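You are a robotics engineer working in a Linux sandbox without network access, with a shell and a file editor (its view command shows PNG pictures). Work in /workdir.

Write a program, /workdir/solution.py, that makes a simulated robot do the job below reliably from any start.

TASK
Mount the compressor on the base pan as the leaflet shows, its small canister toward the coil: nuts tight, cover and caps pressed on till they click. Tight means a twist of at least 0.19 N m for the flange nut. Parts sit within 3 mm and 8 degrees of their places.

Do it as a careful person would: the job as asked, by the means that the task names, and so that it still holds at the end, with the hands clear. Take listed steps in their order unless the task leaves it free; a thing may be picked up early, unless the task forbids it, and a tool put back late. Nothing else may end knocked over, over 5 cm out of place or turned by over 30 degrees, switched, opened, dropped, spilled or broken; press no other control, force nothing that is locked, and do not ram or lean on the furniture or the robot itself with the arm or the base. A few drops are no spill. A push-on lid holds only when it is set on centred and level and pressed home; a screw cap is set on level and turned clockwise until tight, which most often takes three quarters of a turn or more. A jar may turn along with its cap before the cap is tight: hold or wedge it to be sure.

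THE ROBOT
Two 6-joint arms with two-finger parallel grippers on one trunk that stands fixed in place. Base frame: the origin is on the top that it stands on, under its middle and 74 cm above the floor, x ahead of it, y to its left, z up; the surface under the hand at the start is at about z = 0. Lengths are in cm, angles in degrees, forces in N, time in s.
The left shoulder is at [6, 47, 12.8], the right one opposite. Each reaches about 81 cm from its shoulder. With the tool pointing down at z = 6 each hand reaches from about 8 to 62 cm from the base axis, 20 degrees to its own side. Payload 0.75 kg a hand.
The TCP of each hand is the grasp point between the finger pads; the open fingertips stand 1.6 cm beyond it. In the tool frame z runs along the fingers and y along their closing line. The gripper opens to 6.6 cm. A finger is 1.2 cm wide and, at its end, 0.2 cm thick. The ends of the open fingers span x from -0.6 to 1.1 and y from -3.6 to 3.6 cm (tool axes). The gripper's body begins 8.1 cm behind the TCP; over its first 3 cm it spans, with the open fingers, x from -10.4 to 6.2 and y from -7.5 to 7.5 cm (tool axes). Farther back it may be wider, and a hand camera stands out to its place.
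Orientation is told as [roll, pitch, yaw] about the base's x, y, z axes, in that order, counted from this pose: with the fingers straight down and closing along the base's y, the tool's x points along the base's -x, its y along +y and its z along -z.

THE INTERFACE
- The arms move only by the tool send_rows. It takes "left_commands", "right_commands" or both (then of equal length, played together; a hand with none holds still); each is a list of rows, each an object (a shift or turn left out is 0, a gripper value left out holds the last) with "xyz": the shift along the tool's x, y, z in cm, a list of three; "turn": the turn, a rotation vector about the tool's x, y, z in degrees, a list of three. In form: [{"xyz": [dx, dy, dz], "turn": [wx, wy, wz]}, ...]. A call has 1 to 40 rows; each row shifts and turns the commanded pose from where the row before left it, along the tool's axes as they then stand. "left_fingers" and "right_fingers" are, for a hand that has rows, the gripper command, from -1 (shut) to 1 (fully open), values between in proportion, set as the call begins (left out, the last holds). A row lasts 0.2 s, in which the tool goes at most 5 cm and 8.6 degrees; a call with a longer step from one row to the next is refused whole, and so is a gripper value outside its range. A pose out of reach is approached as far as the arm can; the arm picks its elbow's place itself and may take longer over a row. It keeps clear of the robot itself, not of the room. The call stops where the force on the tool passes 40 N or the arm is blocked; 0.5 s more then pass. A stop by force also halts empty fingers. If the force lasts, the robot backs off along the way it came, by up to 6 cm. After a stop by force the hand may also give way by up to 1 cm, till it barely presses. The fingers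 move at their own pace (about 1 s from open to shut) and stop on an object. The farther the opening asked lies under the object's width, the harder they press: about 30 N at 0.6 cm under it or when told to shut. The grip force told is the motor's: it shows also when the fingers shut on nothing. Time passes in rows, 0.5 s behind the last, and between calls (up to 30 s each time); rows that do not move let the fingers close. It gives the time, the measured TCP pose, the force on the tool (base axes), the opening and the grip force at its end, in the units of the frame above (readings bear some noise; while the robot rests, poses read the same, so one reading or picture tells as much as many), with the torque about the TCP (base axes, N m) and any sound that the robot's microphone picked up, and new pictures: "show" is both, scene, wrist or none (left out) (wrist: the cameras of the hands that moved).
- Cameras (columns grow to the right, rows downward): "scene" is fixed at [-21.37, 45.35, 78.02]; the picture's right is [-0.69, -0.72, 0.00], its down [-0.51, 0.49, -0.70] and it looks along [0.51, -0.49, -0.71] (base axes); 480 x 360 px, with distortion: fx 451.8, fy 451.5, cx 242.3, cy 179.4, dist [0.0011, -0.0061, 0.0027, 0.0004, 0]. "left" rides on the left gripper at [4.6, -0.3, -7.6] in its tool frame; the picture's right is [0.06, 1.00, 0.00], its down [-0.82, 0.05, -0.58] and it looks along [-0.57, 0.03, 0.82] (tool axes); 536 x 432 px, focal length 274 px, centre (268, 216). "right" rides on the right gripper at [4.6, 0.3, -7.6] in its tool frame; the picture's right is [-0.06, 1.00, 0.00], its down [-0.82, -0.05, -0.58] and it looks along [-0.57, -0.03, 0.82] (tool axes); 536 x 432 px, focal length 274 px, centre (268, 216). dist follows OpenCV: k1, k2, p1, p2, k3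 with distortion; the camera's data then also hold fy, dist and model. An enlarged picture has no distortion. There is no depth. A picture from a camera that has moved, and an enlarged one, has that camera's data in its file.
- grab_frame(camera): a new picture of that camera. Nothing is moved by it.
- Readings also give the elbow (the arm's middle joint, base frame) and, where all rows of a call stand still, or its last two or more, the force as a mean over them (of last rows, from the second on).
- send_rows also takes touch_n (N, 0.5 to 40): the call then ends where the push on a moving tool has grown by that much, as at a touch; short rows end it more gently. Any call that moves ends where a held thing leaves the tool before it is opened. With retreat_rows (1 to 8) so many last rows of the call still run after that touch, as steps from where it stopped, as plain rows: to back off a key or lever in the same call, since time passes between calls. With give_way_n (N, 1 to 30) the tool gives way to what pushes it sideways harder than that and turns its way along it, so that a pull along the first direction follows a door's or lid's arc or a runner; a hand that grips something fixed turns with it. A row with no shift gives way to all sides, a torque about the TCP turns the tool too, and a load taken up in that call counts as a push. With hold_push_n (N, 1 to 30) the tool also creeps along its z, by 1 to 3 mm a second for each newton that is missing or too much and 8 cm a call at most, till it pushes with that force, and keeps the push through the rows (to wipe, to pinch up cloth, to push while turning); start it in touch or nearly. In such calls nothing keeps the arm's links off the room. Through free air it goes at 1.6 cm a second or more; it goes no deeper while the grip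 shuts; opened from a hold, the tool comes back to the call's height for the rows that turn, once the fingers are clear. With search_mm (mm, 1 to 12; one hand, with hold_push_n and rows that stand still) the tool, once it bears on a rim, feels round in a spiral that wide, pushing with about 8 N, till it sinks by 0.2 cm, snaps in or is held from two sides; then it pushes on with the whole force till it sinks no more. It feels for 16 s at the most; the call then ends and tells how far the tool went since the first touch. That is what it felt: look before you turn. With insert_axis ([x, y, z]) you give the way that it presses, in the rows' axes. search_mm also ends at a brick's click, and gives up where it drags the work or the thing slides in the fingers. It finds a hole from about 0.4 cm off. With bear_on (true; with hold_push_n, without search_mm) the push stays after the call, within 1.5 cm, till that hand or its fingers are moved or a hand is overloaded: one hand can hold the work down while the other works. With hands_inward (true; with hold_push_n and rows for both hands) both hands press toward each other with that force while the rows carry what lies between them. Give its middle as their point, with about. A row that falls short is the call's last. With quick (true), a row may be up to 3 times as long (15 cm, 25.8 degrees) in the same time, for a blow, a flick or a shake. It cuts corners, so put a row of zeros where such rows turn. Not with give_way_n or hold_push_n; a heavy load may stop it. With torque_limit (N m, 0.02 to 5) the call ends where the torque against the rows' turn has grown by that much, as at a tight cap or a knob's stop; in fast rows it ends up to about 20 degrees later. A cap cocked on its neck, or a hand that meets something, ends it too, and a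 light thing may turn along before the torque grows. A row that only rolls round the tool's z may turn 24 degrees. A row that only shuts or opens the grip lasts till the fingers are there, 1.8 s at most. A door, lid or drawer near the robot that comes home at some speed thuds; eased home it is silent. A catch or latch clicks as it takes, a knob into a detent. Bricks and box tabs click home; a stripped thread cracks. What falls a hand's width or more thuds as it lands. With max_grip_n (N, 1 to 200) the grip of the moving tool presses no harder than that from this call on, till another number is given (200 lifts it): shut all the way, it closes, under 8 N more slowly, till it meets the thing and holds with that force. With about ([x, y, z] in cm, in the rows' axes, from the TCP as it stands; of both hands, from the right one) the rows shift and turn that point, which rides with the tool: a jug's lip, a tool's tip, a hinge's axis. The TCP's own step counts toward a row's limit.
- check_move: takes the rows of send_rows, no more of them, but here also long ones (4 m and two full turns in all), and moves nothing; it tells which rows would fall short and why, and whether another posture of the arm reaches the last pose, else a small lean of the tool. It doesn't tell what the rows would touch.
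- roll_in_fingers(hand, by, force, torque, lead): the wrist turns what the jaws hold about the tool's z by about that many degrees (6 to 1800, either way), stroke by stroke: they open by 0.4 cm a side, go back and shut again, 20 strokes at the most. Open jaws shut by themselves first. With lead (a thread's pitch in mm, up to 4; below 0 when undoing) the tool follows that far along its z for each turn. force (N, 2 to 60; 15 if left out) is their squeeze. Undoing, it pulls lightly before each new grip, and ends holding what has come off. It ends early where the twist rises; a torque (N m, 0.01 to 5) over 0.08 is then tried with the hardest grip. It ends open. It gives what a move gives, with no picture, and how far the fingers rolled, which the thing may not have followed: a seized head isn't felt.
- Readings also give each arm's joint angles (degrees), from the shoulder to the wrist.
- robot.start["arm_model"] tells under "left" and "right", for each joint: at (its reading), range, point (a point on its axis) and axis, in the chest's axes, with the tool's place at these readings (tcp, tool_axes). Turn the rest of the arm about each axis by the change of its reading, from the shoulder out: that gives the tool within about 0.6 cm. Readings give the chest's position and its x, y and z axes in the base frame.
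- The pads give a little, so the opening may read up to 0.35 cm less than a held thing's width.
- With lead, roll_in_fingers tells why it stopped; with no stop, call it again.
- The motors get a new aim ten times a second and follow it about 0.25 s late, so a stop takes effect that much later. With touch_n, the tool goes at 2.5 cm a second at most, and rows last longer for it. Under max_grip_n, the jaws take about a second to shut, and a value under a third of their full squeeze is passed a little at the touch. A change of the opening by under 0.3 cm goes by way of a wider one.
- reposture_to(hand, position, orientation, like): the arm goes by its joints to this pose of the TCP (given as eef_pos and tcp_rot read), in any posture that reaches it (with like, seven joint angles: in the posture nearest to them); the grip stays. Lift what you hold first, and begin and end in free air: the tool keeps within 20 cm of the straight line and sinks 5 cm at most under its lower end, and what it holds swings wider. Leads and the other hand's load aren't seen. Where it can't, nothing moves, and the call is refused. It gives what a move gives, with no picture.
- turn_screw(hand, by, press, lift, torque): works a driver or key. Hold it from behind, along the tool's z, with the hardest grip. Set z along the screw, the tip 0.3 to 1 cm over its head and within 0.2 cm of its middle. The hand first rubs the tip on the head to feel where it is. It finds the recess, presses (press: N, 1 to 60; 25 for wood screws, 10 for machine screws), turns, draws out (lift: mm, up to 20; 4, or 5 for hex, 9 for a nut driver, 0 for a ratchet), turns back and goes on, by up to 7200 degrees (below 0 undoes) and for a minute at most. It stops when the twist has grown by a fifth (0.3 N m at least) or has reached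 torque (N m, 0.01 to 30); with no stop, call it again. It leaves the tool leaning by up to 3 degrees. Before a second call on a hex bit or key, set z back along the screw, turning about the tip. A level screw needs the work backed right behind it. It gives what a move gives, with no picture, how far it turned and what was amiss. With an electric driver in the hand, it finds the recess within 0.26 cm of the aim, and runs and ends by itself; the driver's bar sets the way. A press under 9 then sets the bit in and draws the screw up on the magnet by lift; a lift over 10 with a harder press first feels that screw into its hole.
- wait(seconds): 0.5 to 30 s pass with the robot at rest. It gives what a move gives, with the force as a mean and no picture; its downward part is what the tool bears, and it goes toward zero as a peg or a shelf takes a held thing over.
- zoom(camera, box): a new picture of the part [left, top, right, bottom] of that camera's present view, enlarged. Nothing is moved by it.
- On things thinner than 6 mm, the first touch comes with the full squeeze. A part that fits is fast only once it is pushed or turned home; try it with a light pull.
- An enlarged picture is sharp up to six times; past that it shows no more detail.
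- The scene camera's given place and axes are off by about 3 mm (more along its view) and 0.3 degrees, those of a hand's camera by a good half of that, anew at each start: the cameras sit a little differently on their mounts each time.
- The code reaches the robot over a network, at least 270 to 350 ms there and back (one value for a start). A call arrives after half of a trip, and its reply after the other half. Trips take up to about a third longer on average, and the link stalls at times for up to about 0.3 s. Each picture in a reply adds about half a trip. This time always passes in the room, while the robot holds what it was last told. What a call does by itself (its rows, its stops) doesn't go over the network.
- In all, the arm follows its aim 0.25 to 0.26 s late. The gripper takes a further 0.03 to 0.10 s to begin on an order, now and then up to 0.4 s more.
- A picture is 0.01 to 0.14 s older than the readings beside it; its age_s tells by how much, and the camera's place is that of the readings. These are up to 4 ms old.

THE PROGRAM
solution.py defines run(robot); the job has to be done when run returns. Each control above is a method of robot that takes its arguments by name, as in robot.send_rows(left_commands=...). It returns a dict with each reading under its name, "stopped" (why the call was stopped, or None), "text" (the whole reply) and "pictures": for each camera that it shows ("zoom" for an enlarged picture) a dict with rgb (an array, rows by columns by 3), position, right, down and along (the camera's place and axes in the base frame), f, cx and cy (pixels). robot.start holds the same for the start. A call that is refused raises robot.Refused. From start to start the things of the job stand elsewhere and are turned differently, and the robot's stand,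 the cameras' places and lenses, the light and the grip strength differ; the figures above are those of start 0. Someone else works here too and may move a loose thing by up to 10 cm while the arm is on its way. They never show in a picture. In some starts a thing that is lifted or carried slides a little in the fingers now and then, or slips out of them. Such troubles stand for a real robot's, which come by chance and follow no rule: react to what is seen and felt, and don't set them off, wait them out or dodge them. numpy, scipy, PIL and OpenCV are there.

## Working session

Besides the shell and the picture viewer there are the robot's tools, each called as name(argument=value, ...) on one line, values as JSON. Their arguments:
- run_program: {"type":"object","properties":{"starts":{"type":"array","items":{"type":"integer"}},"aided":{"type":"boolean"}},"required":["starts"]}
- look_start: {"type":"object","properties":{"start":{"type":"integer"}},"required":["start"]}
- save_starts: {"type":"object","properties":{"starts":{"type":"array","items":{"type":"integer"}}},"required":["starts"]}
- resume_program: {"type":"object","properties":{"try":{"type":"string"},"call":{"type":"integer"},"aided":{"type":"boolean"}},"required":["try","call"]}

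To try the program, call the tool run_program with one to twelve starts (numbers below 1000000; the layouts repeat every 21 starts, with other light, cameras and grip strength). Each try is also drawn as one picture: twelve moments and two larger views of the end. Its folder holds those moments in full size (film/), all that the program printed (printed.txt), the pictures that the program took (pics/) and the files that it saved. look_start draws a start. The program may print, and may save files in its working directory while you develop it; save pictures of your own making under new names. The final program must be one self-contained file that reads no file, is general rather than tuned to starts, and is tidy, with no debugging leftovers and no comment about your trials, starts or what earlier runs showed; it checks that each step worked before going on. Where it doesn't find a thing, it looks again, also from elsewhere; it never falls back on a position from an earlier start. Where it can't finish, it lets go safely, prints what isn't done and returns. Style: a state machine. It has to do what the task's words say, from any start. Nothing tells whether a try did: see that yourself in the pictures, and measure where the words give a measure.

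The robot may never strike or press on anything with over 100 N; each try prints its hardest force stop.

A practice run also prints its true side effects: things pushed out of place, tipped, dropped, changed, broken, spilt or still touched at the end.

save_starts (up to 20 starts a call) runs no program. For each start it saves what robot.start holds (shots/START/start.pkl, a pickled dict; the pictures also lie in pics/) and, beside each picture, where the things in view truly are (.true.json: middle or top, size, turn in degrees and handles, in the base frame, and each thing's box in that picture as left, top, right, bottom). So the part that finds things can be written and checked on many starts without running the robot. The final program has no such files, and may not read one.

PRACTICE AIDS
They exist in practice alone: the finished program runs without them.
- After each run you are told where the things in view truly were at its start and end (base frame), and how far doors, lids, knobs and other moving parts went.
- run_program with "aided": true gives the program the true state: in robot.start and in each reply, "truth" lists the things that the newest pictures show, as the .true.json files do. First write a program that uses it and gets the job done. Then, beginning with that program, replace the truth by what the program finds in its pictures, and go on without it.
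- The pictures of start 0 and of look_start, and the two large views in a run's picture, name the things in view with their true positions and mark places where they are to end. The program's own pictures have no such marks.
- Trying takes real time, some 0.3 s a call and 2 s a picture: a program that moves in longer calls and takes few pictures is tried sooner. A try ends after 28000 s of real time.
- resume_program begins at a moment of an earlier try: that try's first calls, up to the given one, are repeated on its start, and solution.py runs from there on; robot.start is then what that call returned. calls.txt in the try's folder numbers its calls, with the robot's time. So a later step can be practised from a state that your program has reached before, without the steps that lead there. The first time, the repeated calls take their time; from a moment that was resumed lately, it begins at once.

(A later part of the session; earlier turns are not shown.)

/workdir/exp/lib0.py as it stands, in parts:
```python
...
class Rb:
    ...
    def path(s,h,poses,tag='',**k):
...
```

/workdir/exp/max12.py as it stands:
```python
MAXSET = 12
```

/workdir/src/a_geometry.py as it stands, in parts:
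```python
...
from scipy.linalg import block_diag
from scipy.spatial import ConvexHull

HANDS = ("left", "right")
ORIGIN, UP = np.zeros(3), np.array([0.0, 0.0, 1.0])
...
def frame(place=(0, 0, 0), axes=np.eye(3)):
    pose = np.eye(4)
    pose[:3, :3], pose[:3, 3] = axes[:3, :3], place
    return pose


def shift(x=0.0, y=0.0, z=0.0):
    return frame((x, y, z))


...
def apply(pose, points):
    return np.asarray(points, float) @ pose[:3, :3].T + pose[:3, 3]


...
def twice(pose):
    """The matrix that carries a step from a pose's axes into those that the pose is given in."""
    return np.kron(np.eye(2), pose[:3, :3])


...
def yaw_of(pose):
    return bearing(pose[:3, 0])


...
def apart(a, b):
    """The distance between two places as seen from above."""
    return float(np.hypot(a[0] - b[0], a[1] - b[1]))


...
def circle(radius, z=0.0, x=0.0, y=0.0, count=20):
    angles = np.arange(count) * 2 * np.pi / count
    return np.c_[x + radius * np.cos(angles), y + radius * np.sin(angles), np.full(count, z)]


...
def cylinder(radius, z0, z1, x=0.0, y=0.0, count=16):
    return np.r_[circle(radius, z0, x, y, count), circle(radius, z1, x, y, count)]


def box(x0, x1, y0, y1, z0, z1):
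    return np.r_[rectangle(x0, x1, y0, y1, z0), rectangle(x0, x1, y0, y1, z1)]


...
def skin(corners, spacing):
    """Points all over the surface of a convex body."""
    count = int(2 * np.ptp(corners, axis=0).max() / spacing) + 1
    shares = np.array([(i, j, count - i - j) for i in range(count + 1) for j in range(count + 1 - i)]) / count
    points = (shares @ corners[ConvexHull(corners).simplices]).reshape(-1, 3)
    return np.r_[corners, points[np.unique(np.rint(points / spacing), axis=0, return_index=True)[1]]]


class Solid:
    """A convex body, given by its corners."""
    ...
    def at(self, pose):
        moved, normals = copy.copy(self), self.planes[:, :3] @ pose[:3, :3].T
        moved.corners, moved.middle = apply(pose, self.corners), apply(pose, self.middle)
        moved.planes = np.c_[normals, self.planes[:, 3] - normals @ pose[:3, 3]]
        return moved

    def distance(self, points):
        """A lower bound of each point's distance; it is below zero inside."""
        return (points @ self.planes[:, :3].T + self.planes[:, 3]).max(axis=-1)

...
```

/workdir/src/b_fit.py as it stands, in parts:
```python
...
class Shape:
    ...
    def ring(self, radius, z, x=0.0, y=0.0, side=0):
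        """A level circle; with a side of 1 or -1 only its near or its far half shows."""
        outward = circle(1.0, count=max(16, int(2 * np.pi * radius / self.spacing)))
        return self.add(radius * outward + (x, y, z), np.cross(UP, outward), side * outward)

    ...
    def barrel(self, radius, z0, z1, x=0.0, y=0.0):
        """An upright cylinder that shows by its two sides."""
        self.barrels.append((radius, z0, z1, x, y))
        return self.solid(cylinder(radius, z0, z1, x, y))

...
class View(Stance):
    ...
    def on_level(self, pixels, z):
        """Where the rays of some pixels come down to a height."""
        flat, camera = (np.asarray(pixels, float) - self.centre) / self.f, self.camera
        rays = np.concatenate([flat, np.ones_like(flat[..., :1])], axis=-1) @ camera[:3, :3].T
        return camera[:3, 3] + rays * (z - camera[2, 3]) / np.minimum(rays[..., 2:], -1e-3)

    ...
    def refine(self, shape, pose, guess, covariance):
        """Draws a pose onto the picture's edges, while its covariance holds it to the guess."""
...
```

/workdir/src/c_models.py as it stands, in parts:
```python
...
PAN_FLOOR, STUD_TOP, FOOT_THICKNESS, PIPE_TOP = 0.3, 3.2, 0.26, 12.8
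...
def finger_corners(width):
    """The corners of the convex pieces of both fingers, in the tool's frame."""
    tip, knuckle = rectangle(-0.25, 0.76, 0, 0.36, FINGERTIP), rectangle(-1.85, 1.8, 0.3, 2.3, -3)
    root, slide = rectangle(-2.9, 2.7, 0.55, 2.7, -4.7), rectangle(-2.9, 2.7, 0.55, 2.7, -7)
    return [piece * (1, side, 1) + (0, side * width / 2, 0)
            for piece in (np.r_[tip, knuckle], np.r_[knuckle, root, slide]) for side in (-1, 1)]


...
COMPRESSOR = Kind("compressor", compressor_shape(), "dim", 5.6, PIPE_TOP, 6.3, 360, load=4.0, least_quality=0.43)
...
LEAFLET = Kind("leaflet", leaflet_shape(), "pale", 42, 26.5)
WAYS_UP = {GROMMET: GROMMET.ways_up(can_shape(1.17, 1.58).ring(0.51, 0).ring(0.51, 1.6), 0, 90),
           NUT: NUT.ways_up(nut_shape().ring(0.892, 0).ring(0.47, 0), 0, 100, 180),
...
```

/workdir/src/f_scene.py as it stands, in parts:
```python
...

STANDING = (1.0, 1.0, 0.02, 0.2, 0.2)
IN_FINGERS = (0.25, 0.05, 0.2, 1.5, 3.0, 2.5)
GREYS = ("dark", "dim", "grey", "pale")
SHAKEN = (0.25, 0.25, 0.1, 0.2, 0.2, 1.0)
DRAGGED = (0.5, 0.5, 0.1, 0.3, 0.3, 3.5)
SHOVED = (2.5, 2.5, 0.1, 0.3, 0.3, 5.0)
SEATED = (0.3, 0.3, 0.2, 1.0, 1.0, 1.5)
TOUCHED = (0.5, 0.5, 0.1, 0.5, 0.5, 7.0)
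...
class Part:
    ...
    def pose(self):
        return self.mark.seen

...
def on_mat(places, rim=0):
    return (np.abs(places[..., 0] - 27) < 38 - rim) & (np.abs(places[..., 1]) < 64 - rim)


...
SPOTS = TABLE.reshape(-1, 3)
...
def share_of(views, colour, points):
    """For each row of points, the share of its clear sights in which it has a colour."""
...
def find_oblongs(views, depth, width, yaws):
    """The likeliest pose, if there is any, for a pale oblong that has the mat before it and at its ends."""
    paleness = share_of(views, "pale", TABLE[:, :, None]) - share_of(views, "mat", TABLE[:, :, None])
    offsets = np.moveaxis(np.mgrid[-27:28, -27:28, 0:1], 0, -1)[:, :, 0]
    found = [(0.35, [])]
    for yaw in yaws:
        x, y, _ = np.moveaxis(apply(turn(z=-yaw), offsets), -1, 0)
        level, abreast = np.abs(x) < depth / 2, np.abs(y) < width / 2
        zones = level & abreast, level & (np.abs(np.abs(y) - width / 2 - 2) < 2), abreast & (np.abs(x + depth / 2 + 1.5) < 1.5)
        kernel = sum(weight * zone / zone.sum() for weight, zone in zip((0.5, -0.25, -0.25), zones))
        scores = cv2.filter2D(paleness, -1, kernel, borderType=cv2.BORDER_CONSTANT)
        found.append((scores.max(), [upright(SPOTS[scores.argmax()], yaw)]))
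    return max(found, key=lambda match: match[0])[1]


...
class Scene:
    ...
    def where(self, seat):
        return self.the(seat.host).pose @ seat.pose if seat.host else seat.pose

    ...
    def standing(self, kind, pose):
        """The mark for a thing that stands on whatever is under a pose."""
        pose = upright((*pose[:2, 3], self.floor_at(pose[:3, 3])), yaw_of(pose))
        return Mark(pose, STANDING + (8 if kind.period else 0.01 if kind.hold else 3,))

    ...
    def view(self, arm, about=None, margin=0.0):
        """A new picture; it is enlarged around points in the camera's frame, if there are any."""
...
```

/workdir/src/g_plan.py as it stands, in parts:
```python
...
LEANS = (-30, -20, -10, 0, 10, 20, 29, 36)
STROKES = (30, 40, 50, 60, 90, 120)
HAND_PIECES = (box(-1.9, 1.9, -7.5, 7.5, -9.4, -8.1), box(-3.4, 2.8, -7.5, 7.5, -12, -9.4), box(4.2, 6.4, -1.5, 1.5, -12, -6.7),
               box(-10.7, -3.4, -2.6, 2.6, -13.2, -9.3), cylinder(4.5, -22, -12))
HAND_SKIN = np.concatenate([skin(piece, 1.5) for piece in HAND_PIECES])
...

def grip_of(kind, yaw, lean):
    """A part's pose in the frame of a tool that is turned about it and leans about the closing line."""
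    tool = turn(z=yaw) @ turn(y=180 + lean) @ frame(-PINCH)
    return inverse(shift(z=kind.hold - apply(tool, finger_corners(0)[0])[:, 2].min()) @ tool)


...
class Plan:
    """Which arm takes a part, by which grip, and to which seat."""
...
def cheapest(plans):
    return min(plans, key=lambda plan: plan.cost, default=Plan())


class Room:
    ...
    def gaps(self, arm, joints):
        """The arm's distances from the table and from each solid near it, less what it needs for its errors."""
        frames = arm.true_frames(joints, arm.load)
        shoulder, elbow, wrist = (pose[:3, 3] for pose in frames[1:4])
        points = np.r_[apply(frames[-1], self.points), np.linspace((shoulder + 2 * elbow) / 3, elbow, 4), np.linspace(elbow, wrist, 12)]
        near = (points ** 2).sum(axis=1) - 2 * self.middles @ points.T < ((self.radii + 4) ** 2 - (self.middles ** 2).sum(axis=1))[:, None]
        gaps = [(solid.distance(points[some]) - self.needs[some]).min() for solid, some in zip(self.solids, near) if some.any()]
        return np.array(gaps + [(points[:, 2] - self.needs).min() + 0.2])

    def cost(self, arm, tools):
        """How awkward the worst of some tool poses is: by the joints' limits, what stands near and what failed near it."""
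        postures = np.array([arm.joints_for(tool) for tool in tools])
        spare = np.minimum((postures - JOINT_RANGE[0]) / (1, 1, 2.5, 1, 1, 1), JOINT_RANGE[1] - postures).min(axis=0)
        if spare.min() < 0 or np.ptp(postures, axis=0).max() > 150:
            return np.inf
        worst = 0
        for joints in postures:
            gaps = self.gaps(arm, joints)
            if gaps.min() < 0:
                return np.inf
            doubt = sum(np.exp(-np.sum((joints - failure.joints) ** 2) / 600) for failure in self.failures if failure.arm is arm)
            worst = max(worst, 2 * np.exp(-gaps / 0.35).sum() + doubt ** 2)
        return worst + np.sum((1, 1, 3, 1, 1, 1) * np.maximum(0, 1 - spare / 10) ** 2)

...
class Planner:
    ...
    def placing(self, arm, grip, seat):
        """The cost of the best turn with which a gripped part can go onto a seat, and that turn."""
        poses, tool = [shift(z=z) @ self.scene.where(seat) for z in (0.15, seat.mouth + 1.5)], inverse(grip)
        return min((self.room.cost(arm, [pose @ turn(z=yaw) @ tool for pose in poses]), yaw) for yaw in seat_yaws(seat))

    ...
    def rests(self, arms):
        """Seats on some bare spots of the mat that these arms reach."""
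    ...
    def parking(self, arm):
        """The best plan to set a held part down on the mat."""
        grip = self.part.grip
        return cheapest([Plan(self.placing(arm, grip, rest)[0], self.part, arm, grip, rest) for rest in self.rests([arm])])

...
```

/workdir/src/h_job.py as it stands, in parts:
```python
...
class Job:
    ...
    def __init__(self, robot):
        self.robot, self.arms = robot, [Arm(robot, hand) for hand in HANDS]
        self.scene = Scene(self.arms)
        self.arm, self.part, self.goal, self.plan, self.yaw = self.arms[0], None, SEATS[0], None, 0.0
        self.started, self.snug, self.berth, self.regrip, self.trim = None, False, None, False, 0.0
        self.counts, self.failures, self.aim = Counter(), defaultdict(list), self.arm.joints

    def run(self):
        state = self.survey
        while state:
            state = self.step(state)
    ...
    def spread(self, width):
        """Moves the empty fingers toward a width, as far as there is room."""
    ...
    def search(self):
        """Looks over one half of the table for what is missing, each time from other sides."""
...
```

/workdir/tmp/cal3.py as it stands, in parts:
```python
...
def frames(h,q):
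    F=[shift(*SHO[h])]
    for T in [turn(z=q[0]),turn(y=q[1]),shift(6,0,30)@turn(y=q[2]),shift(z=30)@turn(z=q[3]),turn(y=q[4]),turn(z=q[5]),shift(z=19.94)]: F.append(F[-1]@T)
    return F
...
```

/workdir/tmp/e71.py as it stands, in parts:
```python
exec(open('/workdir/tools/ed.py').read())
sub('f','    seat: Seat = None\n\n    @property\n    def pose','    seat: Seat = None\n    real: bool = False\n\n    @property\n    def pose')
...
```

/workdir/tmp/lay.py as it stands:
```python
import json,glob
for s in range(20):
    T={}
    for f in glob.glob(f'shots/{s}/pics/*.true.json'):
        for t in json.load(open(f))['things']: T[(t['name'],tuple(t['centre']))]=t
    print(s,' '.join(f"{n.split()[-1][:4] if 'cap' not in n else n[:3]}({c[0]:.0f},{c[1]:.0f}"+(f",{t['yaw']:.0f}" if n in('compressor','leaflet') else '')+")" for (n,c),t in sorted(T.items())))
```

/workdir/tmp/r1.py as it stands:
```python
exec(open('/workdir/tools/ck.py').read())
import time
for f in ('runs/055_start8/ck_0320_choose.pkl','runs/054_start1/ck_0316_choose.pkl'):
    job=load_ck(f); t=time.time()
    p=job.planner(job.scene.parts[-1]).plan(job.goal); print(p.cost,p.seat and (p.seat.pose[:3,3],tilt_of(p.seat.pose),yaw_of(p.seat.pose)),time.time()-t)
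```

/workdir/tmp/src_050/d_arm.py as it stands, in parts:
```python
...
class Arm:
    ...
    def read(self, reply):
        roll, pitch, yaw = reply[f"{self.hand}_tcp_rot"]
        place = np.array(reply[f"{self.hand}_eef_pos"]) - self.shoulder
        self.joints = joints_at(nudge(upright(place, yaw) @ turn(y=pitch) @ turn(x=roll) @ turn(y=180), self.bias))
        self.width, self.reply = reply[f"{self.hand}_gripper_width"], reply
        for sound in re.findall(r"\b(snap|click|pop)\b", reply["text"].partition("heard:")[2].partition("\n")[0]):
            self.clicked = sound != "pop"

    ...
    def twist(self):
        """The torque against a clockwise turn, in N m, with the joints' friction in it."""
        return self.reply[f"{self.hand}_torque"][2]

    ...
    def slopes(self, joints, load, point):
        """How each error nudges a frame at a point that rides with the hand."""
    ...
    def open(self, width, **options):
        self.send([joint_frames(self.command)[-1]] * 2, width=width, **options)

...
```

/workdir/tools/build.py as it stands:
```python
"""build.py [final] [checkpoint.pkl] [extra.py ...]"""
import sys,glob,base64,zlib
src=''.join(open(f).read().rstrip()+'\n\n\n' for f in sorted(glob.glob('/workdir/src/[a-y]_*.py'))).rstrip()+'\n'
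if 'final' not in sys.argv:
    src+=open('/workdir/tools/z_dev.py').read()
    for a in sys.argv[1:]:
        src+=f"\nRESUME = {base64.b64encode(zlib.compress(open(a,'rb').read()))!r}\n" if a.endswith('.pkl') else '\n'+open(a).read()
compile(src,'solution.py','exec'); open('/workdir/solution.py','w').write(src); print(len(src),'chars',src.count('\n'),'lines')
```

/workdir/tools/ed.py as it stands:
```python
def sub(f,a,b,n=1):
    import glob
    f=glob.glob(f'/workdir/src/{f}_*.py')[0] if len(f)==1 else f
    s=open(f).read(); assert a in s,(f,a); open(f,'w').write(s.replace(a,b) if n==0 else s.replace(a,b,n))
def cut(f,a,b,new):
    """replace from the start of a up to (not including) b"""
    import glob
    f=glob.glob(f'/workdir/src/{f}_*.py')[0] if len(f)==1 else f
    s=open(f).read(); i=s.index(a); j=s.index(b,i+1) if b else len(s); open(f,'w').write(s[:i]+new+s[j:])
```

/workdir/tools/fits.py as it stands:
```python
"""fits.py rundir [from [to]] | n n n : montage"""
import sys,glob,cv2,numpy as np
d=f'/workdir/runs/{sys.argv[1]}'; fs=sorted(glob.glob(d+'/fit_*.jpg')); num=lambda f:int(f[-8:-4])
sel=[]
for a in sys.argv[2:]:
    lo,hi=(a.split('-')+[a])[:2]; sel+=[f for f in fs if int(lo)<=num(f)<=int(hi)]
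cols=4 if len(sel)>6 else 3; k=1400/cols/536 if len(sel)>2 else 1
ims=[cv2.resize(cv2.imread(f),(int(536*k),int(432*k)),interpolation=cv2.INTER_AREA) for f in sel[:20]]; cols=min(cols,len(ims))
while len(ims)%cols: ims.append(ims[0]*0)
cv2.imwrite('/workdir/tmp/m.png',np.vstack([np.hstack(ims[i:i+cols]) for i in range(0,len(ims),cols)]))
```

```bash
cd /workdir; W=125 tools/lgu 057_start8 | grep -vE 'STATE (choose|carry|align|inspect)|lower' | head -80
```

```text
[302] STATE approach grommet left w6.61 cost0.9 stroke0.0 lean10 to seat0
[322] fit grommet T90 q0.68 s1.00 at[49.98 -35.73 0.25] yaw-58.8 tilt0.7 truth[49.8, -36.1, 1.1] yaw-148.0 tilt90 err[0.19 0.
[322] STATE approach grommet right w6.56 cost0.9 stroke0.0 lean20 to [44.45 -33.04 0.75]
[327] fit grommet T90 q0.69 s1.00 at[49.94 -35.69 0.2 ] yaw-58.4 tilt0.0 truth[49.8, -36.1, 1.1] yaw-148.0 tilt90 err[0.14 0.
[327] STATE grasp grommet right w6.58 cost0.8 stroke0.0 lean20 to [44.45 -33.04 0.75]
[331] fit grommet T90 q0.69 s1.00 at[50.01 -35.74 0.83] yaw-58.4 tilt1.4 truth[49.8, -36.1, 1.1] yaw-148.0 tilt90 err[0.2 0.3
[343] fit grommet T90 q0.76 s0.76 at[50. -35.74 0.78] yaw-58.2 tilt1.5 truth[49.8, -36.1, 1.1] yaw-148.0 tilt90 err[0.18 0.39
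[346] fit grommet T90 q0.76 s0.78 at[50.08 -35.75 3.41] yaw-58.1 tilt1.8 truth[49.8, -36.1, 3.8] yaw-149.0 tilt90 err[0.26 0.
[349] fit grommet T90 q0.73 s0.86 at[44.51 -33.15 2.15] yaw119.1 tilt70.2 truth[44.5, -34.0, 2.1] yaw-40.0 tilt158 err[0.58 -
[349] STATE park grommet right w2.28
[357] STATE approach grommet right w3.77 cost1.0 stroke0.0 lean10 to seat0
[374] fit grommet q0.81 s1.00 at[44.86 -34.01 0.27] yaw119.7 tilt0.1 truth[44.7, -34.3, 0.8] yaw-42.0 tilt180 err[0.16 0.29 0
[374] STANDS grommet
[374] STATE approach overload protector right w6.59 cost1.4 stroke0.0 lean10 to seat7
[394] fit overload protector T90 q0.65 s1.00 at[58.77 53.11 0.17] yaw54.7 tilt0.4 truth[59.2, 52.8, 0.8] yaw-36.0 tilt90 err[
[394] STATE approach overload protector left w6.6 cost3.4 stroke0.0 lean20 to [50.35 51.4 0.66]
[399] fit overload protector T90 q0.62 s1.00 at[58.68 53.14 0.11] yaw54.4 tilt0.9 truth[59.2, 52.8, 0.8] yaw-36.0 tilt90 err[
[399] STATE grasp overload protector left w6.62 cost3.3 stroke0.0 lean20 to [50.35 51.4 0.66]
[403] fit overload protector T90 q0.63 s1.00 at[58.69 53.1 0.11] yaw54.4 tilt0.9 truth[59.2, 52.8, 0.8] yaw-36.0 tilt90 err[-
[409] PRINT overload protector, grasp: the fingers did not get round the part
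[409] STATE recover overload protector left w2.9
[412] STATE approach overload protector left w4.1 cost3.2 stroke0.0 lean20 to [50.35 51.4 0.66]
[417] fit overload protector T90 q0.66 s1.00 at[58.72 53.17 0.25] yaw54.5 tilt0.4 truth[59.2, 52.8, 0.8] yaw-36.0 tilt90 err[
[417] STATE grasp overload protector left w6.61 cost3.0 stroke0.0 lean20 to [49.65 51.4 0.66]
[421] fit overload protector T90 q0.62 s1.00 at[58.69 53.11 0.11] yaw55.0 tilt0.6 truth[59.2, 52.8, 0.8] yaw-36.0 tilt90 err[
[430] fit overload protector T90 q0.65 s1.00 at[58.61 53.19 -0.25] yaw54.2 tilt0.4 truth[59.1, 52.9, 0.7] yaw-36.0 tilt90 err
[433] fit overload protector T90 q0.75 s1.00 at[58.7 53.29 1.97] yaw54.4 tilt2.6 truth[59.1, 52.8, 3.3] yaw-36.0 tilt90 err[-
[436] fit overload protector T90 q0.76 s1.00 at[49.67 51.39 2.09] yaw-119.5 tilt69.9 truth[50.5, 51.8, 2.3] yaw88.0 tilt22 er
[436] STATE park overload protector left w1.35
[446] STATE approach overload protector left w2.86 cost1.4 stroke0.0 lean10 to seat7
[463] fit overload protector q0.74 s1.00 at[50.16 52.36 0.11] yaw-120.9 tilt0.0 truth[50.6, 52.1, 0.7] yaw86.0 tilt0 err[-0.4
[463] STANDS overload protector
```

```bash
cd /workdir && cp -r src tmp/src_057 && python3 tools/fits.py 057_start8 322-349; W=200 tools/lg 057_start8 327 331
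```

```text
[327] fit grommet T90 q0.69 s1.00 at[49.94 -35.69 0.2 ] yaw-58.4 tilt0.0 truth[49.8, -36.1, 1.1] yaw-148.0 tilt90 err[0.14 0.41 0.28]
[327] STATE grasp grommet right w6.58 cost0.8 stroke0.0 lean20 to [44.45 -33.04 0.75]
[331] fit grommet T90 q0.50 s1.00 at[49.99 -35.77 0.21] yaw-58.3 tilt0.2 truth[49.8, -36.1, 1.1] yaw-148.0 tilt90 err[0.19 0.32 0.29]
[331] fit grommet T90 q0.69 s1.00 at[50.01 -35.74 0.83] yaw-58.4 tilt1.4 truth[49.8, -36.1, 1.1] yaw-148.0 tilt90 err[0.2 0.39 0.9 ]
```

View /workdir/tmp/m.png

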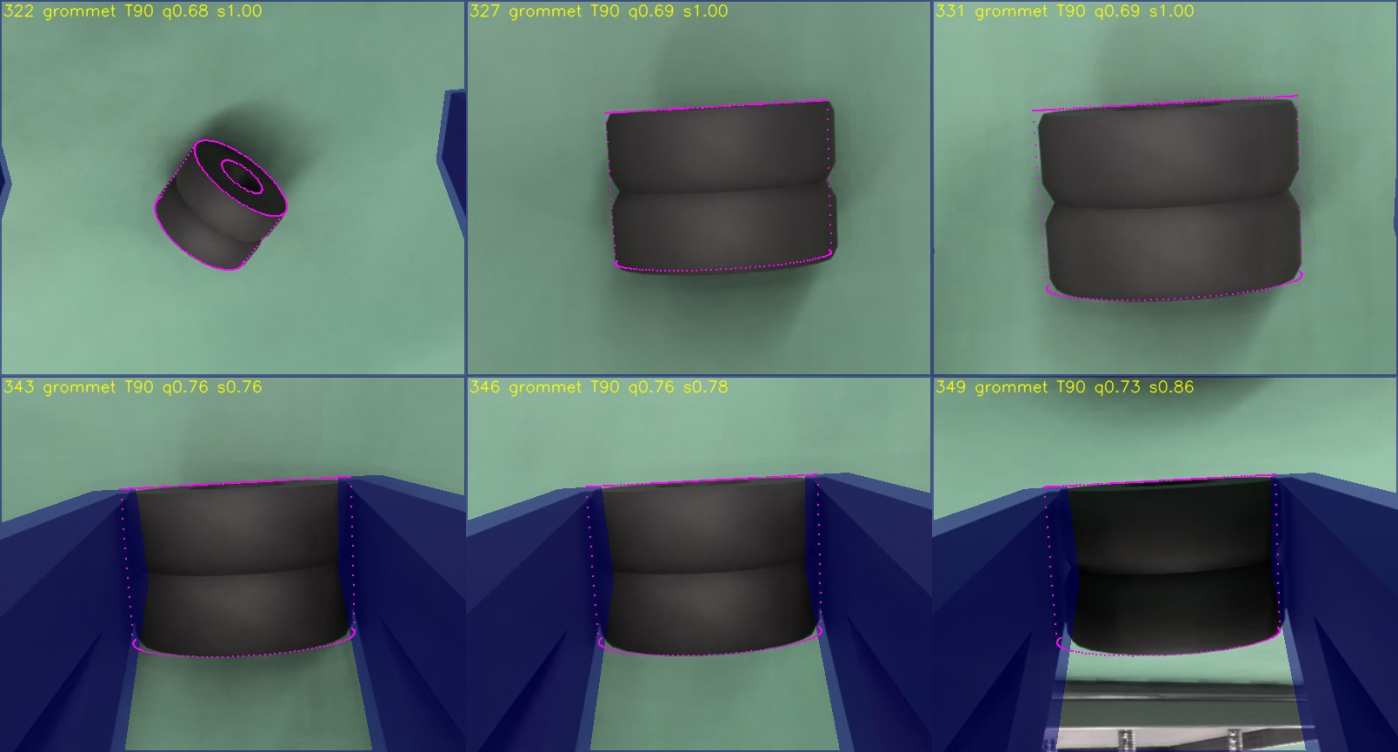

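```bash
cd /workdir && sed -i 's/can_shape(1.17, 1.58).ring(0.51, 0).ring(0.51, 1.6)/can_shape(1.17, 1.65).ring(0.51, 0).ring(0.51, 1.65)/' src/c_models.py; cat tools/lint.py | head -30; python3 tools/build.py final; python3 tools/lint.py; awk 'length>120 {print FILENAME":"FNR": "length}' src/*.py | wc -l;  awk 'length>120 {print substr(FILENAME,5,1)":"FNR":"$0}' src/*.py
```

```text
"""undefined names, unknown attributes, unused definitions, long lines"""
import ast,glob,builtins,symtable,collections
src=''.join(open(f).read().rstrip()+'\n\n\n' for f in sorted(glob.glob('/workdir/src/[a-y]_*.py')))
G={}; exec(src,G); tree=ast.parse(src)
def walk(t):
    for s in t.get_symbols():
        if s.is_global() and s.is_referenced() and s.get_name() not in G and not hasattr(builtins,s.get_name()): print('undefined',t.get_name(),s.get_name())
        if t.get_type()=='function' and s.is_local() and not s.is_referenced() and not s.is_parameter() and s.get_name()!='_' and not any(s.get_name() in c.get_identifiers() for c in t.get_children()): print('unused local',t.get_name(),s.get_name())
    for c in t.get_children(): walk(c)
walk(symtable.symtable(src,'s','exec'))
A={}
for c in tree.body:
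    if isinstance(c,ast.ClassDef):
        A[c.name]=set(dir(G[c.name]))|set(getattr(G[c.name],'__annotations__',{}))|{n.attr for n in ast.walk(c) if isinstance(n,ast.Attribute) and isinstance(n.ctx,ast.Store) and getattr(n.value,'id','')=='self'}
A['View']|=A['Stance']
T=dict(scene='Scene',arm='Arm',part='Part',nut='Part',held='Part',seat='Seat',goal='Seat',kind='Kind',plan='Plan',planner='Planner',room='Room',view='View',mark='Mark',fit='Fit',calibration='Calibration')
for c in tree.body:
    for n in ast.walk(c):
        if isinstance(n,ast.Attribute):
            b=getattr(n.value,'id',getattr(n.value,'attr',None)); t=c.name if b=='self' else T.get(b)
            if t and n.attr not in A[t]: print('unknown attr',n.lineno,b,n.attr)
used=collections.Counter([n.id for n in ast.walk(tree) if isinstance(n,ast.Name) and isinstance(n.ctx,ast.Load)]+[n.attr for n in ast.walk(tree) if isinstance(n,ast.Attribute) and isinstance(n.ctx,ast.Load)])
print('unused:',[n for n in [*G,*[a for v in A.values() for a in v]] if not n.startswith('__') and not used[n] and n!='run'])
print('lines',src.count('\n'),'over 130:',sum(len(l)>130 for l in src.split('\n')))
99609 chars 2048 lines
undefined top angle
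undefined top foot
undefined top piece
undefined top spacing
unused local sag_at frames
unused local true_frames stand
unused local rise tool
unused local spin command
unused local solids pose
unused local match into_camera
unused local match guess
unused local find_parts place
unused local is_free places
unused local route across
unused local turning poses
unused local rests yaws
unused local parking grip
unused local spread solids
unused local inspect room
unused local inspect facing
unused: ['args', 'with_traceback', 'add_note']
lines 2050 over 130: 4
27
b:175:                found.append((scores.max(), shift(*offsets[scores.argmax()] * points[:, 2].mean() / self.f) @ pose, guess))
b:222:        fits = [self.refine(shape, pose, guess, covariance) for pose, guess in self.search(shape, guesses, covariance, keep)]
c:43:    return shape.ring(0.97, 10.09, -0.6, 0.9).ring(0.69, 10.0, -0.6, -1.15).solid(cylinder(0.4, 10.3, 10.9, -0.6, -1.15, 6))
c:51:        shape.solid(cylinder(1.28, 0, FOOT_THICKNESS, x, y)).solid(apply(leg, box(0, 4.95, -0.85, 0.85, 0, FOOT_THICKNESS + 0.05)))
c:73:    shape = Shape(0.2).ring(3.05, 0, side=1).ring(2.97, 0.55).solid(cylinder(2.97, 0, 0.55)).ring(1.35, 5.8).ring(1.18, 17.9)
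e:39:        return twice(stance.camera).T @ np.c_[-stance.arm.slopes(stance.joints, stance.load, mark.pose[:3, 3]), np.eye(6)]
f:80:        place = view.on_level(np.argwhere(patch).mean(axis=0)[::-1] + (window[1].start, window[0].start), 0.7 * kind.height)
f:108:    shares *= np.minimum(1, 0.3 + share_of(views, "grey", SPOTS[:, None] + circle(foot, 0.5, count=8))) * on_mat(SPOTS, 7)
f:124:        zones = level & abreast, level & (np.abs(np.abs(y) - width / 2 - 2) < 2), abreast & (np.abs(x + depth / 2 + 1.5) < 1.5)
f:174:        return apart(offset, ORIGIN) < 0.35 and offset[2] < (seat.mouth if seat.threaded else min(0.6, 0.8 * seat.mouth))
f:283:        step = 15 if mark.latest is None and mark.spread[5] >= 8 else 120 if kind is COMPRESSOR and not part.seat else 360
g:5:HAND_PIECES = (box(-1.9, 1.9, -7.5, 7.5, -9.4, -8.1), box(-3.4, 2.8, -7.5, 7.5, -12, -9.4), box(4.2, 6.4, -1.5, 1.5, -12, -6.7),
g:8:FINGER_SKIN = np.concatenate([skin(piece, spacing) for piece, spacing in zip(finger_corners(0.02), (0.55, 0.55, 1.2, 1.2))])
g:75:        points = np.r_[apply(frames[-1], self.points), np.linspace((shoulder + 2 * elbow) / 3, elbow, 4), np.linspace(elbow, wrist, 12)]
g:76:        near = (points ** 2).sum(axis=1) - 2 * self.middles @ points.T < ((self.radii + 4) ** 2 - (self.middles ** 2).sum(axis=1))[:, None]
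g:77:        gaps = [(solid.distance(points[some]) - self.needs[some]).min() for solid, some in zip(self.solids, near) if some.any()]
g:81:        """How awkward the worst of some tool poses is: by the joints' limits, what stands near and what failed near it."""
g:91:            doubt = sum(np.exp(-np.sum((joints - failure.joints) ** 2) / 600) for failure in self.failures if failure.arm is arm)
g:98:        ends = [self.gaps(arm, path[end]).min() - 0.25 + np.linalg.norm(places - places[end], axis=1) for end in (0, -1)]
g:112:        for margin, detour, level in itertools.product((1.5, 0.6, 0.1, -0.15), (False, True), np.arange(lowest, 33, 2.5)):
g:135:        """The best plan to turn a nut on its stud. Its grip is that in mid stroke; for a snug nut it is on two flats."""
g:137:        flat, some, plans = yaw_of(self.part.pose) - yaw_of(self.scene.where(seat)), slice(0, None, 12 if snug else 1), []
g:175:        room = np.min([solid.distance(spots + height * UP) for solid in self.room.solids for height in (0.2, 3)], axis=0)
g:188:        return cheapest([Plan(self.placing(arm, grip, rest)[0], self.part, arm, grip, rest) for rest in self.rests([arm])])
g:211:        screens = [solid.at(self.part.grip) for solid in self.kind.shape.solids] + [Solid(c) for c in finger_corners(arm.width)]
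g:220:            cost = self.room.cost(arm, [pose]) + 0.3 * room.cost(arm, [frame(way * share) @ tool for share in (0.25, 0.5, 0.75, 1)])
h:407:        """Twists the nut by two flats while bearing down on it; it is tight once it has twice withstood the full twist."""
```

```bash
cd /workdir && cat > tmp/e.py <<'E'
exec(open('tools/ed.py').read())
sub('b','''                found.append((scores.max(), shift(*offsets[scores.argmax()] * points[:, 2].mean() / self.f) @ pose, guess))''',
'''                slide = shift(*offsets[scores.argmax()] * points[:, 2].mean() / self.f)
                found.append((scores.max(), slide @ pose, guess))''')
sub('b','''        fits = [self.refine(shape, pose, guess, covariance) for pose, guess in self.search(shape, guesses, covariance, keep)]''',
'''        fits = [self.refine(shape, *match, covariance) for match in self.search(shape, guesses, covariance, keep)]''')
sub('c','''    return shape.ring(0.97, 10.09, -0.6, 0.9).ring(0.69, 10.0, -0.6, -1.15).solid(cylinder(0.4, 10.3, 10.9, -0.6, -1.15, 6))''',
'''    shape.ring(0.97, 10.09, -0.6, 0.9).ring(0.69, 10.0, -0.6, -1.15)
    return shape.solid(cylinder(0.4, 10.3, 10.9, -0.6, -1.15, 6))''')
sub('c','''        shape.solid(cylinder(1.28, 0, FOOT_THICKNESS, x, y)).solid(apply''','''        shape.solid(cylinder(1.28, 0, FOOT_THICKNESS, x, y))
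        shape.solid(apply''')
sub('c','''.solid(cylinder(2.97, 0, 0.55)).ring(1.35, 5.8).ring(1.18, 17.9)
    return shape.barrel(1.35, 0.55, 5.8).barrel(0.87, 5.8, 10.3).barrel(1.5, 11, 17).solid(cylinder(1.18, 10.3, 17.9))''',
'''.solid(cylinder(2.97, 0, 0.55))
    shape.ring(1.35, 5.8).barrel(1.35, 0.55, 5.8).barrel(0.87, 5.8, 10.3)
    return shape.ring(1.18, 17.9).barrel(1.5, 11, 17).solid(cylinder(1.18, 10.3, 17.9))''')
sub('e','''        return twice(stance.camera).T @ np.c_[-stance.arm.slopes(stance.joints, stance.load, mark.pose[:3, 3]), np.eye(6)]''',
'''        by_arm = stance.arm.slopes(stance.joints, stance.load, mark.pose[:3, 3])
        return twice(stance.camera).T @ np.c_[-by_arm, np.eye(6)]''')
sub('f','''        place = view.on_level(np.argwhere(patch).mean(axis=0)[::-1] + (window[1].start, window[0].start), 0.7 * kind.height)''',
'''        pixel = np.argwhere(patch).mean(axis=0)[::-1] + (window[1].start, window[0].start)
        place = view.on_level(pixel, 0.7 * kind.height)''')
sub('f','''circle(foot, 0.5, count=8))) * on_mat(SPOTS, 7)
    shares *= np.minimum(1, 0.5 + share_of(views, "mat", SPOTS[:, None] + circle(9, count=8)))''','''circle(foot, 0.5, count=8)))
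    shares *= np.minimum(1, 0.5 + share_of(views, "mat", SPOTS[:, None] + circle(9, count=8))) * on_mat(SPOTS, 7)''')
sub('f','''        level, abreast = np.abs(x) < depth / 2, np.abs(y) < width / 2
        zones = level & abreast, level & (np.abs(np.abs(y) - width / 2 - 2) < 2), abreast & (np.abs(x + depth / 2 + 1.5) < 1.5)
        kernel = sum(weight * zone / zone.sum() for weight, zone in zip((0.5, -0.25, -0.25), zones))''',
'''        inside = (np.abs(x) < depth / 2) & (np.abs(y) < width / 2)
        ends = (np.abs(x) < depth / 2) & (np.abs(np.abs(y) - width / 2 - 2) < 2)
        front = (np.abs(x + depth / 2 + 1.5) < 1.5) & (np.abs(y) < width / 2)
        kernel = 0.5 * inside / inside.sum() - 0.25 * ends / ends.sum() - 0.25 * front / front.sum()''')
sub('f','''        return apart(offset, ORIGIN) < 0.35 and offset[2] < (seat.mouth if seat.threaded else min(0.6, 0.8 * seat.mouth))''',
'''        highest = seat.mouth if seat.threaded else min(0.6, 0.8 * seat.mouth)
        return apart(offset, ORIGIN) < 0.35 and offset[2] < highest''')
sub('f','''        step = 15 if mark.latest is None and mark.spread[5] >= 8 else 120 if kind is COMPRESSOR and not part.seat else 360''',
'''        step = 120 if kind is COMPRESSOR and not part.seat else 360
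        if mark.latest is None and mark.spread[5] == ANY_YAW:
            step = 15''')
sub('f','''STANDING + (8 if kind.period else 0.01 if kind.hold else 3,))''','''STANDING + (ANY_YAW if kind.period else 0.01 if kind.hold else 3,))''')
sub('f','''STANDING = (1.0, 1.0, 0.02, 0.2, 0.2)
IN_FINGERS = (0.25, 0.05, 0.2, 1.5, 3.0, 2.5)
GREYS = ("dark", "dim", "grey", "pale")
''','''GREYS = ("dark", "dim", "grey", "pale")
# How far a thing may be from where it is expected: three shifts and three turns.
STANDING, ANY_YAW = (1.0, 1.0, 0.02, 0.2, 0.2), 8.0
IN_FINGERS = (0.25, 0.05, 0.2, 1.5, 3.0, 2.5)
''')
cut('g','HAND_PIECES = ','\n\n\ndef grip_of','''HAND_PIECES = (box(-1.9, 1.9, -7.5, 7.5, -9.4, -8.1), box(-3.4, 2.8, -7.5, 7.5, -12, -9.4), cylinder(4.5, -22, -12),
               box(4.2, 6.4, -1.5, 1.5, -12, -6.7), box(-10.7, -3.4, -2.6, 2.6, -13.2, -9.3))
HAND_SKIN = np.concatenate([skin(piece, 1.5) for piece in HAND_PIECES])
FINGER_SKIN = np.concatenate(list(map(skin, finger_corners(0.02), (0.55, 0.55, 1.2, 1.2))))''')
cut('g','        points = np.r_[apply(frames[-1], self.points), np.linspace','        return np.array(gaps +','''        links = np.r_[np.linspace((shoulder + 2 * elbow) / 3, elbow, 4), np.linspace(elbow, wrist, 12)]
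        points = np.r_[apply(frames[-1], self.points), links]
        near = cdist(self.middles, points) < self.radii[:, None] + 4
        gaps = [(solid.distance(points[some]) - self.needs[some]).min()
                for solid, some in zip(self.solids, near) if some.any()]
''')
sub('a','from scipy.spatial import ConvexHull\n','from scipy.spatial import ConvexHull\nfrom scipy.spatial.distance import cdist\n')
sub('g','''"""How awkward the worst of some tool poses is: by the joints' limits, what stands near and what failed near it."""''',
'''"""How awkward the worst of some tool poses is, by the joints' limits, what stands near and what has failed."""''')
sub('g','''        worst = 0
''','''        worst, failed = 0, [failure.joints for failure in self.failures if failure.arm is arm]
''')
sub('g','''np.sum((joints - failure.joints) ** 2) / 600) for failure in self.failures if failure.arm is arm)''','''np.sum((joints - other) ** 2) / 600) for other in failed)''')
sub('g','''        ends = [self.gaps(arm, path[end]).min() - 0.25 + np.linalg.norm(places - places[end], axis=1) for end in (0, -1)]''',
'''        ends = [self.gaps(arm, path[end]).min() - 0.25 + np.linalg.norm(places - places[end], axis=1)
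                for end in (0, -1)]''')
sub('g','''itertools.product((1.5, 0.6, 0.1, -0.15), (False, True)''','''itertools.product(MARGINS, (False, True)''')
sub('g','''STROKES = (30, 40, 50, 60, 90, 120)
''','''STROKES = (30, 40, 50, 60, 90, 120)
MARGINS = (1.5, 0.6, 0.1, -0.15)
''')
sub('g','''"""The best plan to turn a nut on its stud. Its grip is that in mid stroke; for a snug nut it is on two flats."""''','''"""The best plan to turn a nut on its stud, with the grip in mid stroke; a snug nut is held by two flats."""''')
sub('g','''        flat, some, plans = yaw_of(self.part.pose) - yaw_of(self.scene.where(seat)), slice(0, None, 12 if snug else 1), []''',
'''        flat = yaw_of(self.part.pose) - yaw_of(self.scene.where(seat))
        some, plans = slice(0, None, 12 if snug else 1), []''')
sub('g','''for solid in self.room.solids for height in (0.2, 3)], axis=0)''','''for solid in self.room.solids for z in (0.2, 3)], axis=0)''')
sub('g','''spots + height * UP''','''spots + z * UP''')
sub('g','''        grip = self.part.grip
        return cheapest([Plan(self.placing(arm, grip, rest)[0], self.part, arm, grip, rest) for rest in self.rests([arm])])''',
'''        grip, rests = self.part.grip, self.rests([arm])
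        return cheapest([Plan(self.placing(arm, grip, rest)[0], self.part, arm, grip, rest) for rest in rests])''')
sub('g','''        screens = [solid.at(self.part.grip) for solid in self.kind.shape.solids] + [Solid(c) for c in finger_corners(arm.width)]''',
'''        screens = [solid.at(self.part.grip) for solid in self.kind.shape.solids]
        screens += [Solid(corners) for corners in finger_corners(arm.width)]''')
sub('g','''            cost = self.room.cost(arm, [pose]) + 0.3 * room.cost(arm, [frame(way * share) @ tool for share in (0.25, 0.5, 0.75, 1)])''',
'''            back = [frame(way * share) @ tool for share in (0.25, 0.5, 0.75, 1)]
            cost = self.room.cost(arm, [pose]) + 0.3 * room.cost(arm, back)''')
sub('h','''"""Twists the nut by two flats while bearing down on it; it is tight once it has twice withstood the full twist."""''','''"""Twists the nut by two flats, bearing down on it; it is tight once it has twice withstood the full twist."""''')
sub('h','''        self.started, self.snug, self.berth, self.regrip, self.trim = None, False, None, False, 0.0
        self.counts, self.failures, self.aim = Counter(), defaultdict(list), self.arm.joints
''','''        self.counts, self.failures, self.aim = Counter(), defaultdict(list), self.arm.joints
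        self.started, self.snug = None, False  # the nut that is on its stud, and whether it has been run down
        self.berth = None  # the pan's pose before any nut was turned
        self.regrip, self.trim = False, 0.0  # whether to take a new grip, and how much higher than planned
''')
E
python3 tmp/e.py; python3 tools/lint.py | grep -v 'unused local'; awk 'length>120 {print substr(FILENAME,5,1)":"FNR":"$0}' src/*.py; python3 tmp/r1.py; python3 tools/build.py exp/max12.py; python3 tmp/lay.py | cut -c1-150 | head -25
```

```text
undefined top angle
undefined top foot
undefined top piece
unused: ['with_traceback', 'args', 'add_note']
lines 2071 over 130: 0
3.403331144869026 (array([50.349, 51.395,  0.655]), np.float64(70.0), np.float64(-59.99999999999999)) 5.0710976123809814
4.7774323331387025 (array([46., 35.,  0.]), np.float64(0.0), np.float64(119.99999999999999)) 4.559161901473999
106821 chars 2176 lines
0 pan(31,0) blu(24,33) comp(38,28,152) nut(32,-24) nut(47,-4) driv(33,-39) prot(6,9) red(23,19) grom(18,-3) grom(18,-37) grom(27,-43) cove(16,5)
1 pan(31,0) blu(45,36) comp(30,25,-49) nut(14,-33) nut(15,-15) nut(38,-22) leaf(64,-8,-84) driv(33,-39) prot(36,38) red(47,11) grom(9,-3) grom(17,-25)
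2 pan(31,-5) blu(29,32) comp(36,21,74) nut(12,-31) nut(29,-23) nut(45,-19) leaf(61,4,-97) driv(33,-44) prot(19,25) red(25,33) grom(12,-26) grom(28,-43
3 blu(20,44) comp(20,24,97) nut(43,-24) nut(44,-0) nut(45,-29) driv(33,-39) prot(40,33) red(42,20) grom(17,-10) grom(45,-12) cove(35,24)
4 pan(26,-5) blu(23,17) comp(36,26,84) nut(15,-32) nut(38,-26) nut(38,-31) leaf(54,-9,-92) driv(28,-44) prot(19,36) red(10,5) grom(8,-34) grom(11,-17)
5 pan(31,0) blu(4,21) comp(29,26,-90) nut(14,-29) nut(20,-17) nut(25,-24) leaf(58,9,-101) driv(33,-39) prot(42,22) red(8,14) grom(22,-42) grom(30,-25)
6 pan(31,-10) blu(48,17) comp(8,21,-83) nut(16,-26) nut(21,-25) nut(26,-47) leaf(66,-10,-88) driv(33,-49) prot(55,21) red(42,15) grom(35,-27) grom(44,
7 pan(26,-5) blu(30,16) comp(34,36,154) nut(8,-22) nut(36,-42) nut(38,-22) leaf(58,-4,-86) driv(28,-44) prot(40,19) red(33,11) grom(8,-9) grom(8,-35) 
8 pan(31,0) blu(32,43) comp(29,25,-174) nut(17,-17) nut(31,-20) nut(31,-34) leaf(61,-11,-81) driv(33,-39) prot(18,41) red(37,38) grom(9,-18) grom(14,-
9 pan(31,10) blu(20,38) comp(9,22,130) nut(12,-11) nut(15,-16) nut(37,-9) driv(33,-29) prot(30,31) red(43,35) grom(29,-14) grom(45,23) cove(38,59)
10 pan(31,-5) blu(25,17) comp(10,15,168) nut(18,-1) nut(18,-25) nut(47,-40) leaf(56,-2,-90) driv(33,-44) prot(38,27) red(32,34) grom(12,-15) grom(12,-
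11 pan(31,-10) blu(48,12) comp(30,14,112) nut(8,-15) nut(43,-26) nut(48,-18) leaf(63,-21,-87) driv(33,-49) prot(16,23) red(17,17) grom(14,-9) grom(30,
12 pan(31,-5) comp(22,20,8) nut(15,5) nut(38,-26) nut(45,-18) leaf(66,-8,-90) prot(34,30) red(33,12) grom(32,-22) grom(47,4) grom(53,-33) cove(50,13)
13 pan(31,0) blu(31,46) comp(29,27,28) nut(37,-21) nut(46,-10) leaf(63,0,-81) driv(33,-39) prot(47,28) red(50,29) grom(14,-10) grom(15,-15) grom(17,-3
14 pan(21,-5) blu(19,25) comp(10,21,-91) nut(27,-23) nut(36,3) nut(37,-15) leaf(51,-5,-90) driv(23,-44) prot(21,30) red(38,21) grom(-3,-15) grom(6,-22
15 pan(26,-5) blu(17,27) comp(37,24,-99) nut(11,-2) nut(24,-26) nut(30,-22) leaf(60,-6,-86) driv(28,-44) prot(10,4) red(28,10) grom(6,-31) grom(31,-36
16 pan(31,0) blu(33,36) comp(25,24,-165) nut(27,-37) nut(38,-28) nut(45,-9) leaf(60,-3,-93) driv(33,-39) prot(21,36) red(44,5) grom(9,-27) grom(31,-24
17 blu(21,46) comp(24,25,-61) nut(13,-32) nut(13,-8) nut(14,-3) driv(33,-39) prot(48,21) red(38,42) grom(35,-17) grom(42,-19) grom(46,-6) cove(45,34)
18 pan(31,-10) blu(10,-8) comp(30,13,108) nut(6,-25) nut(44,-41) nut(46,-23) leaf(65,-7,-93) driv(33,-49) prot(30,31) red(41,22) grom(17,-8) grom(28,-
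19 pan(31,0) blu(4,11) comp(40,20,-88) nut(18,-10) nut(36,-30) nut(48,-1) leaf(63,-8,-84) driv(33,-39) prot(33,44) red(44,35) grom(15,-20) grom(32,-34
```

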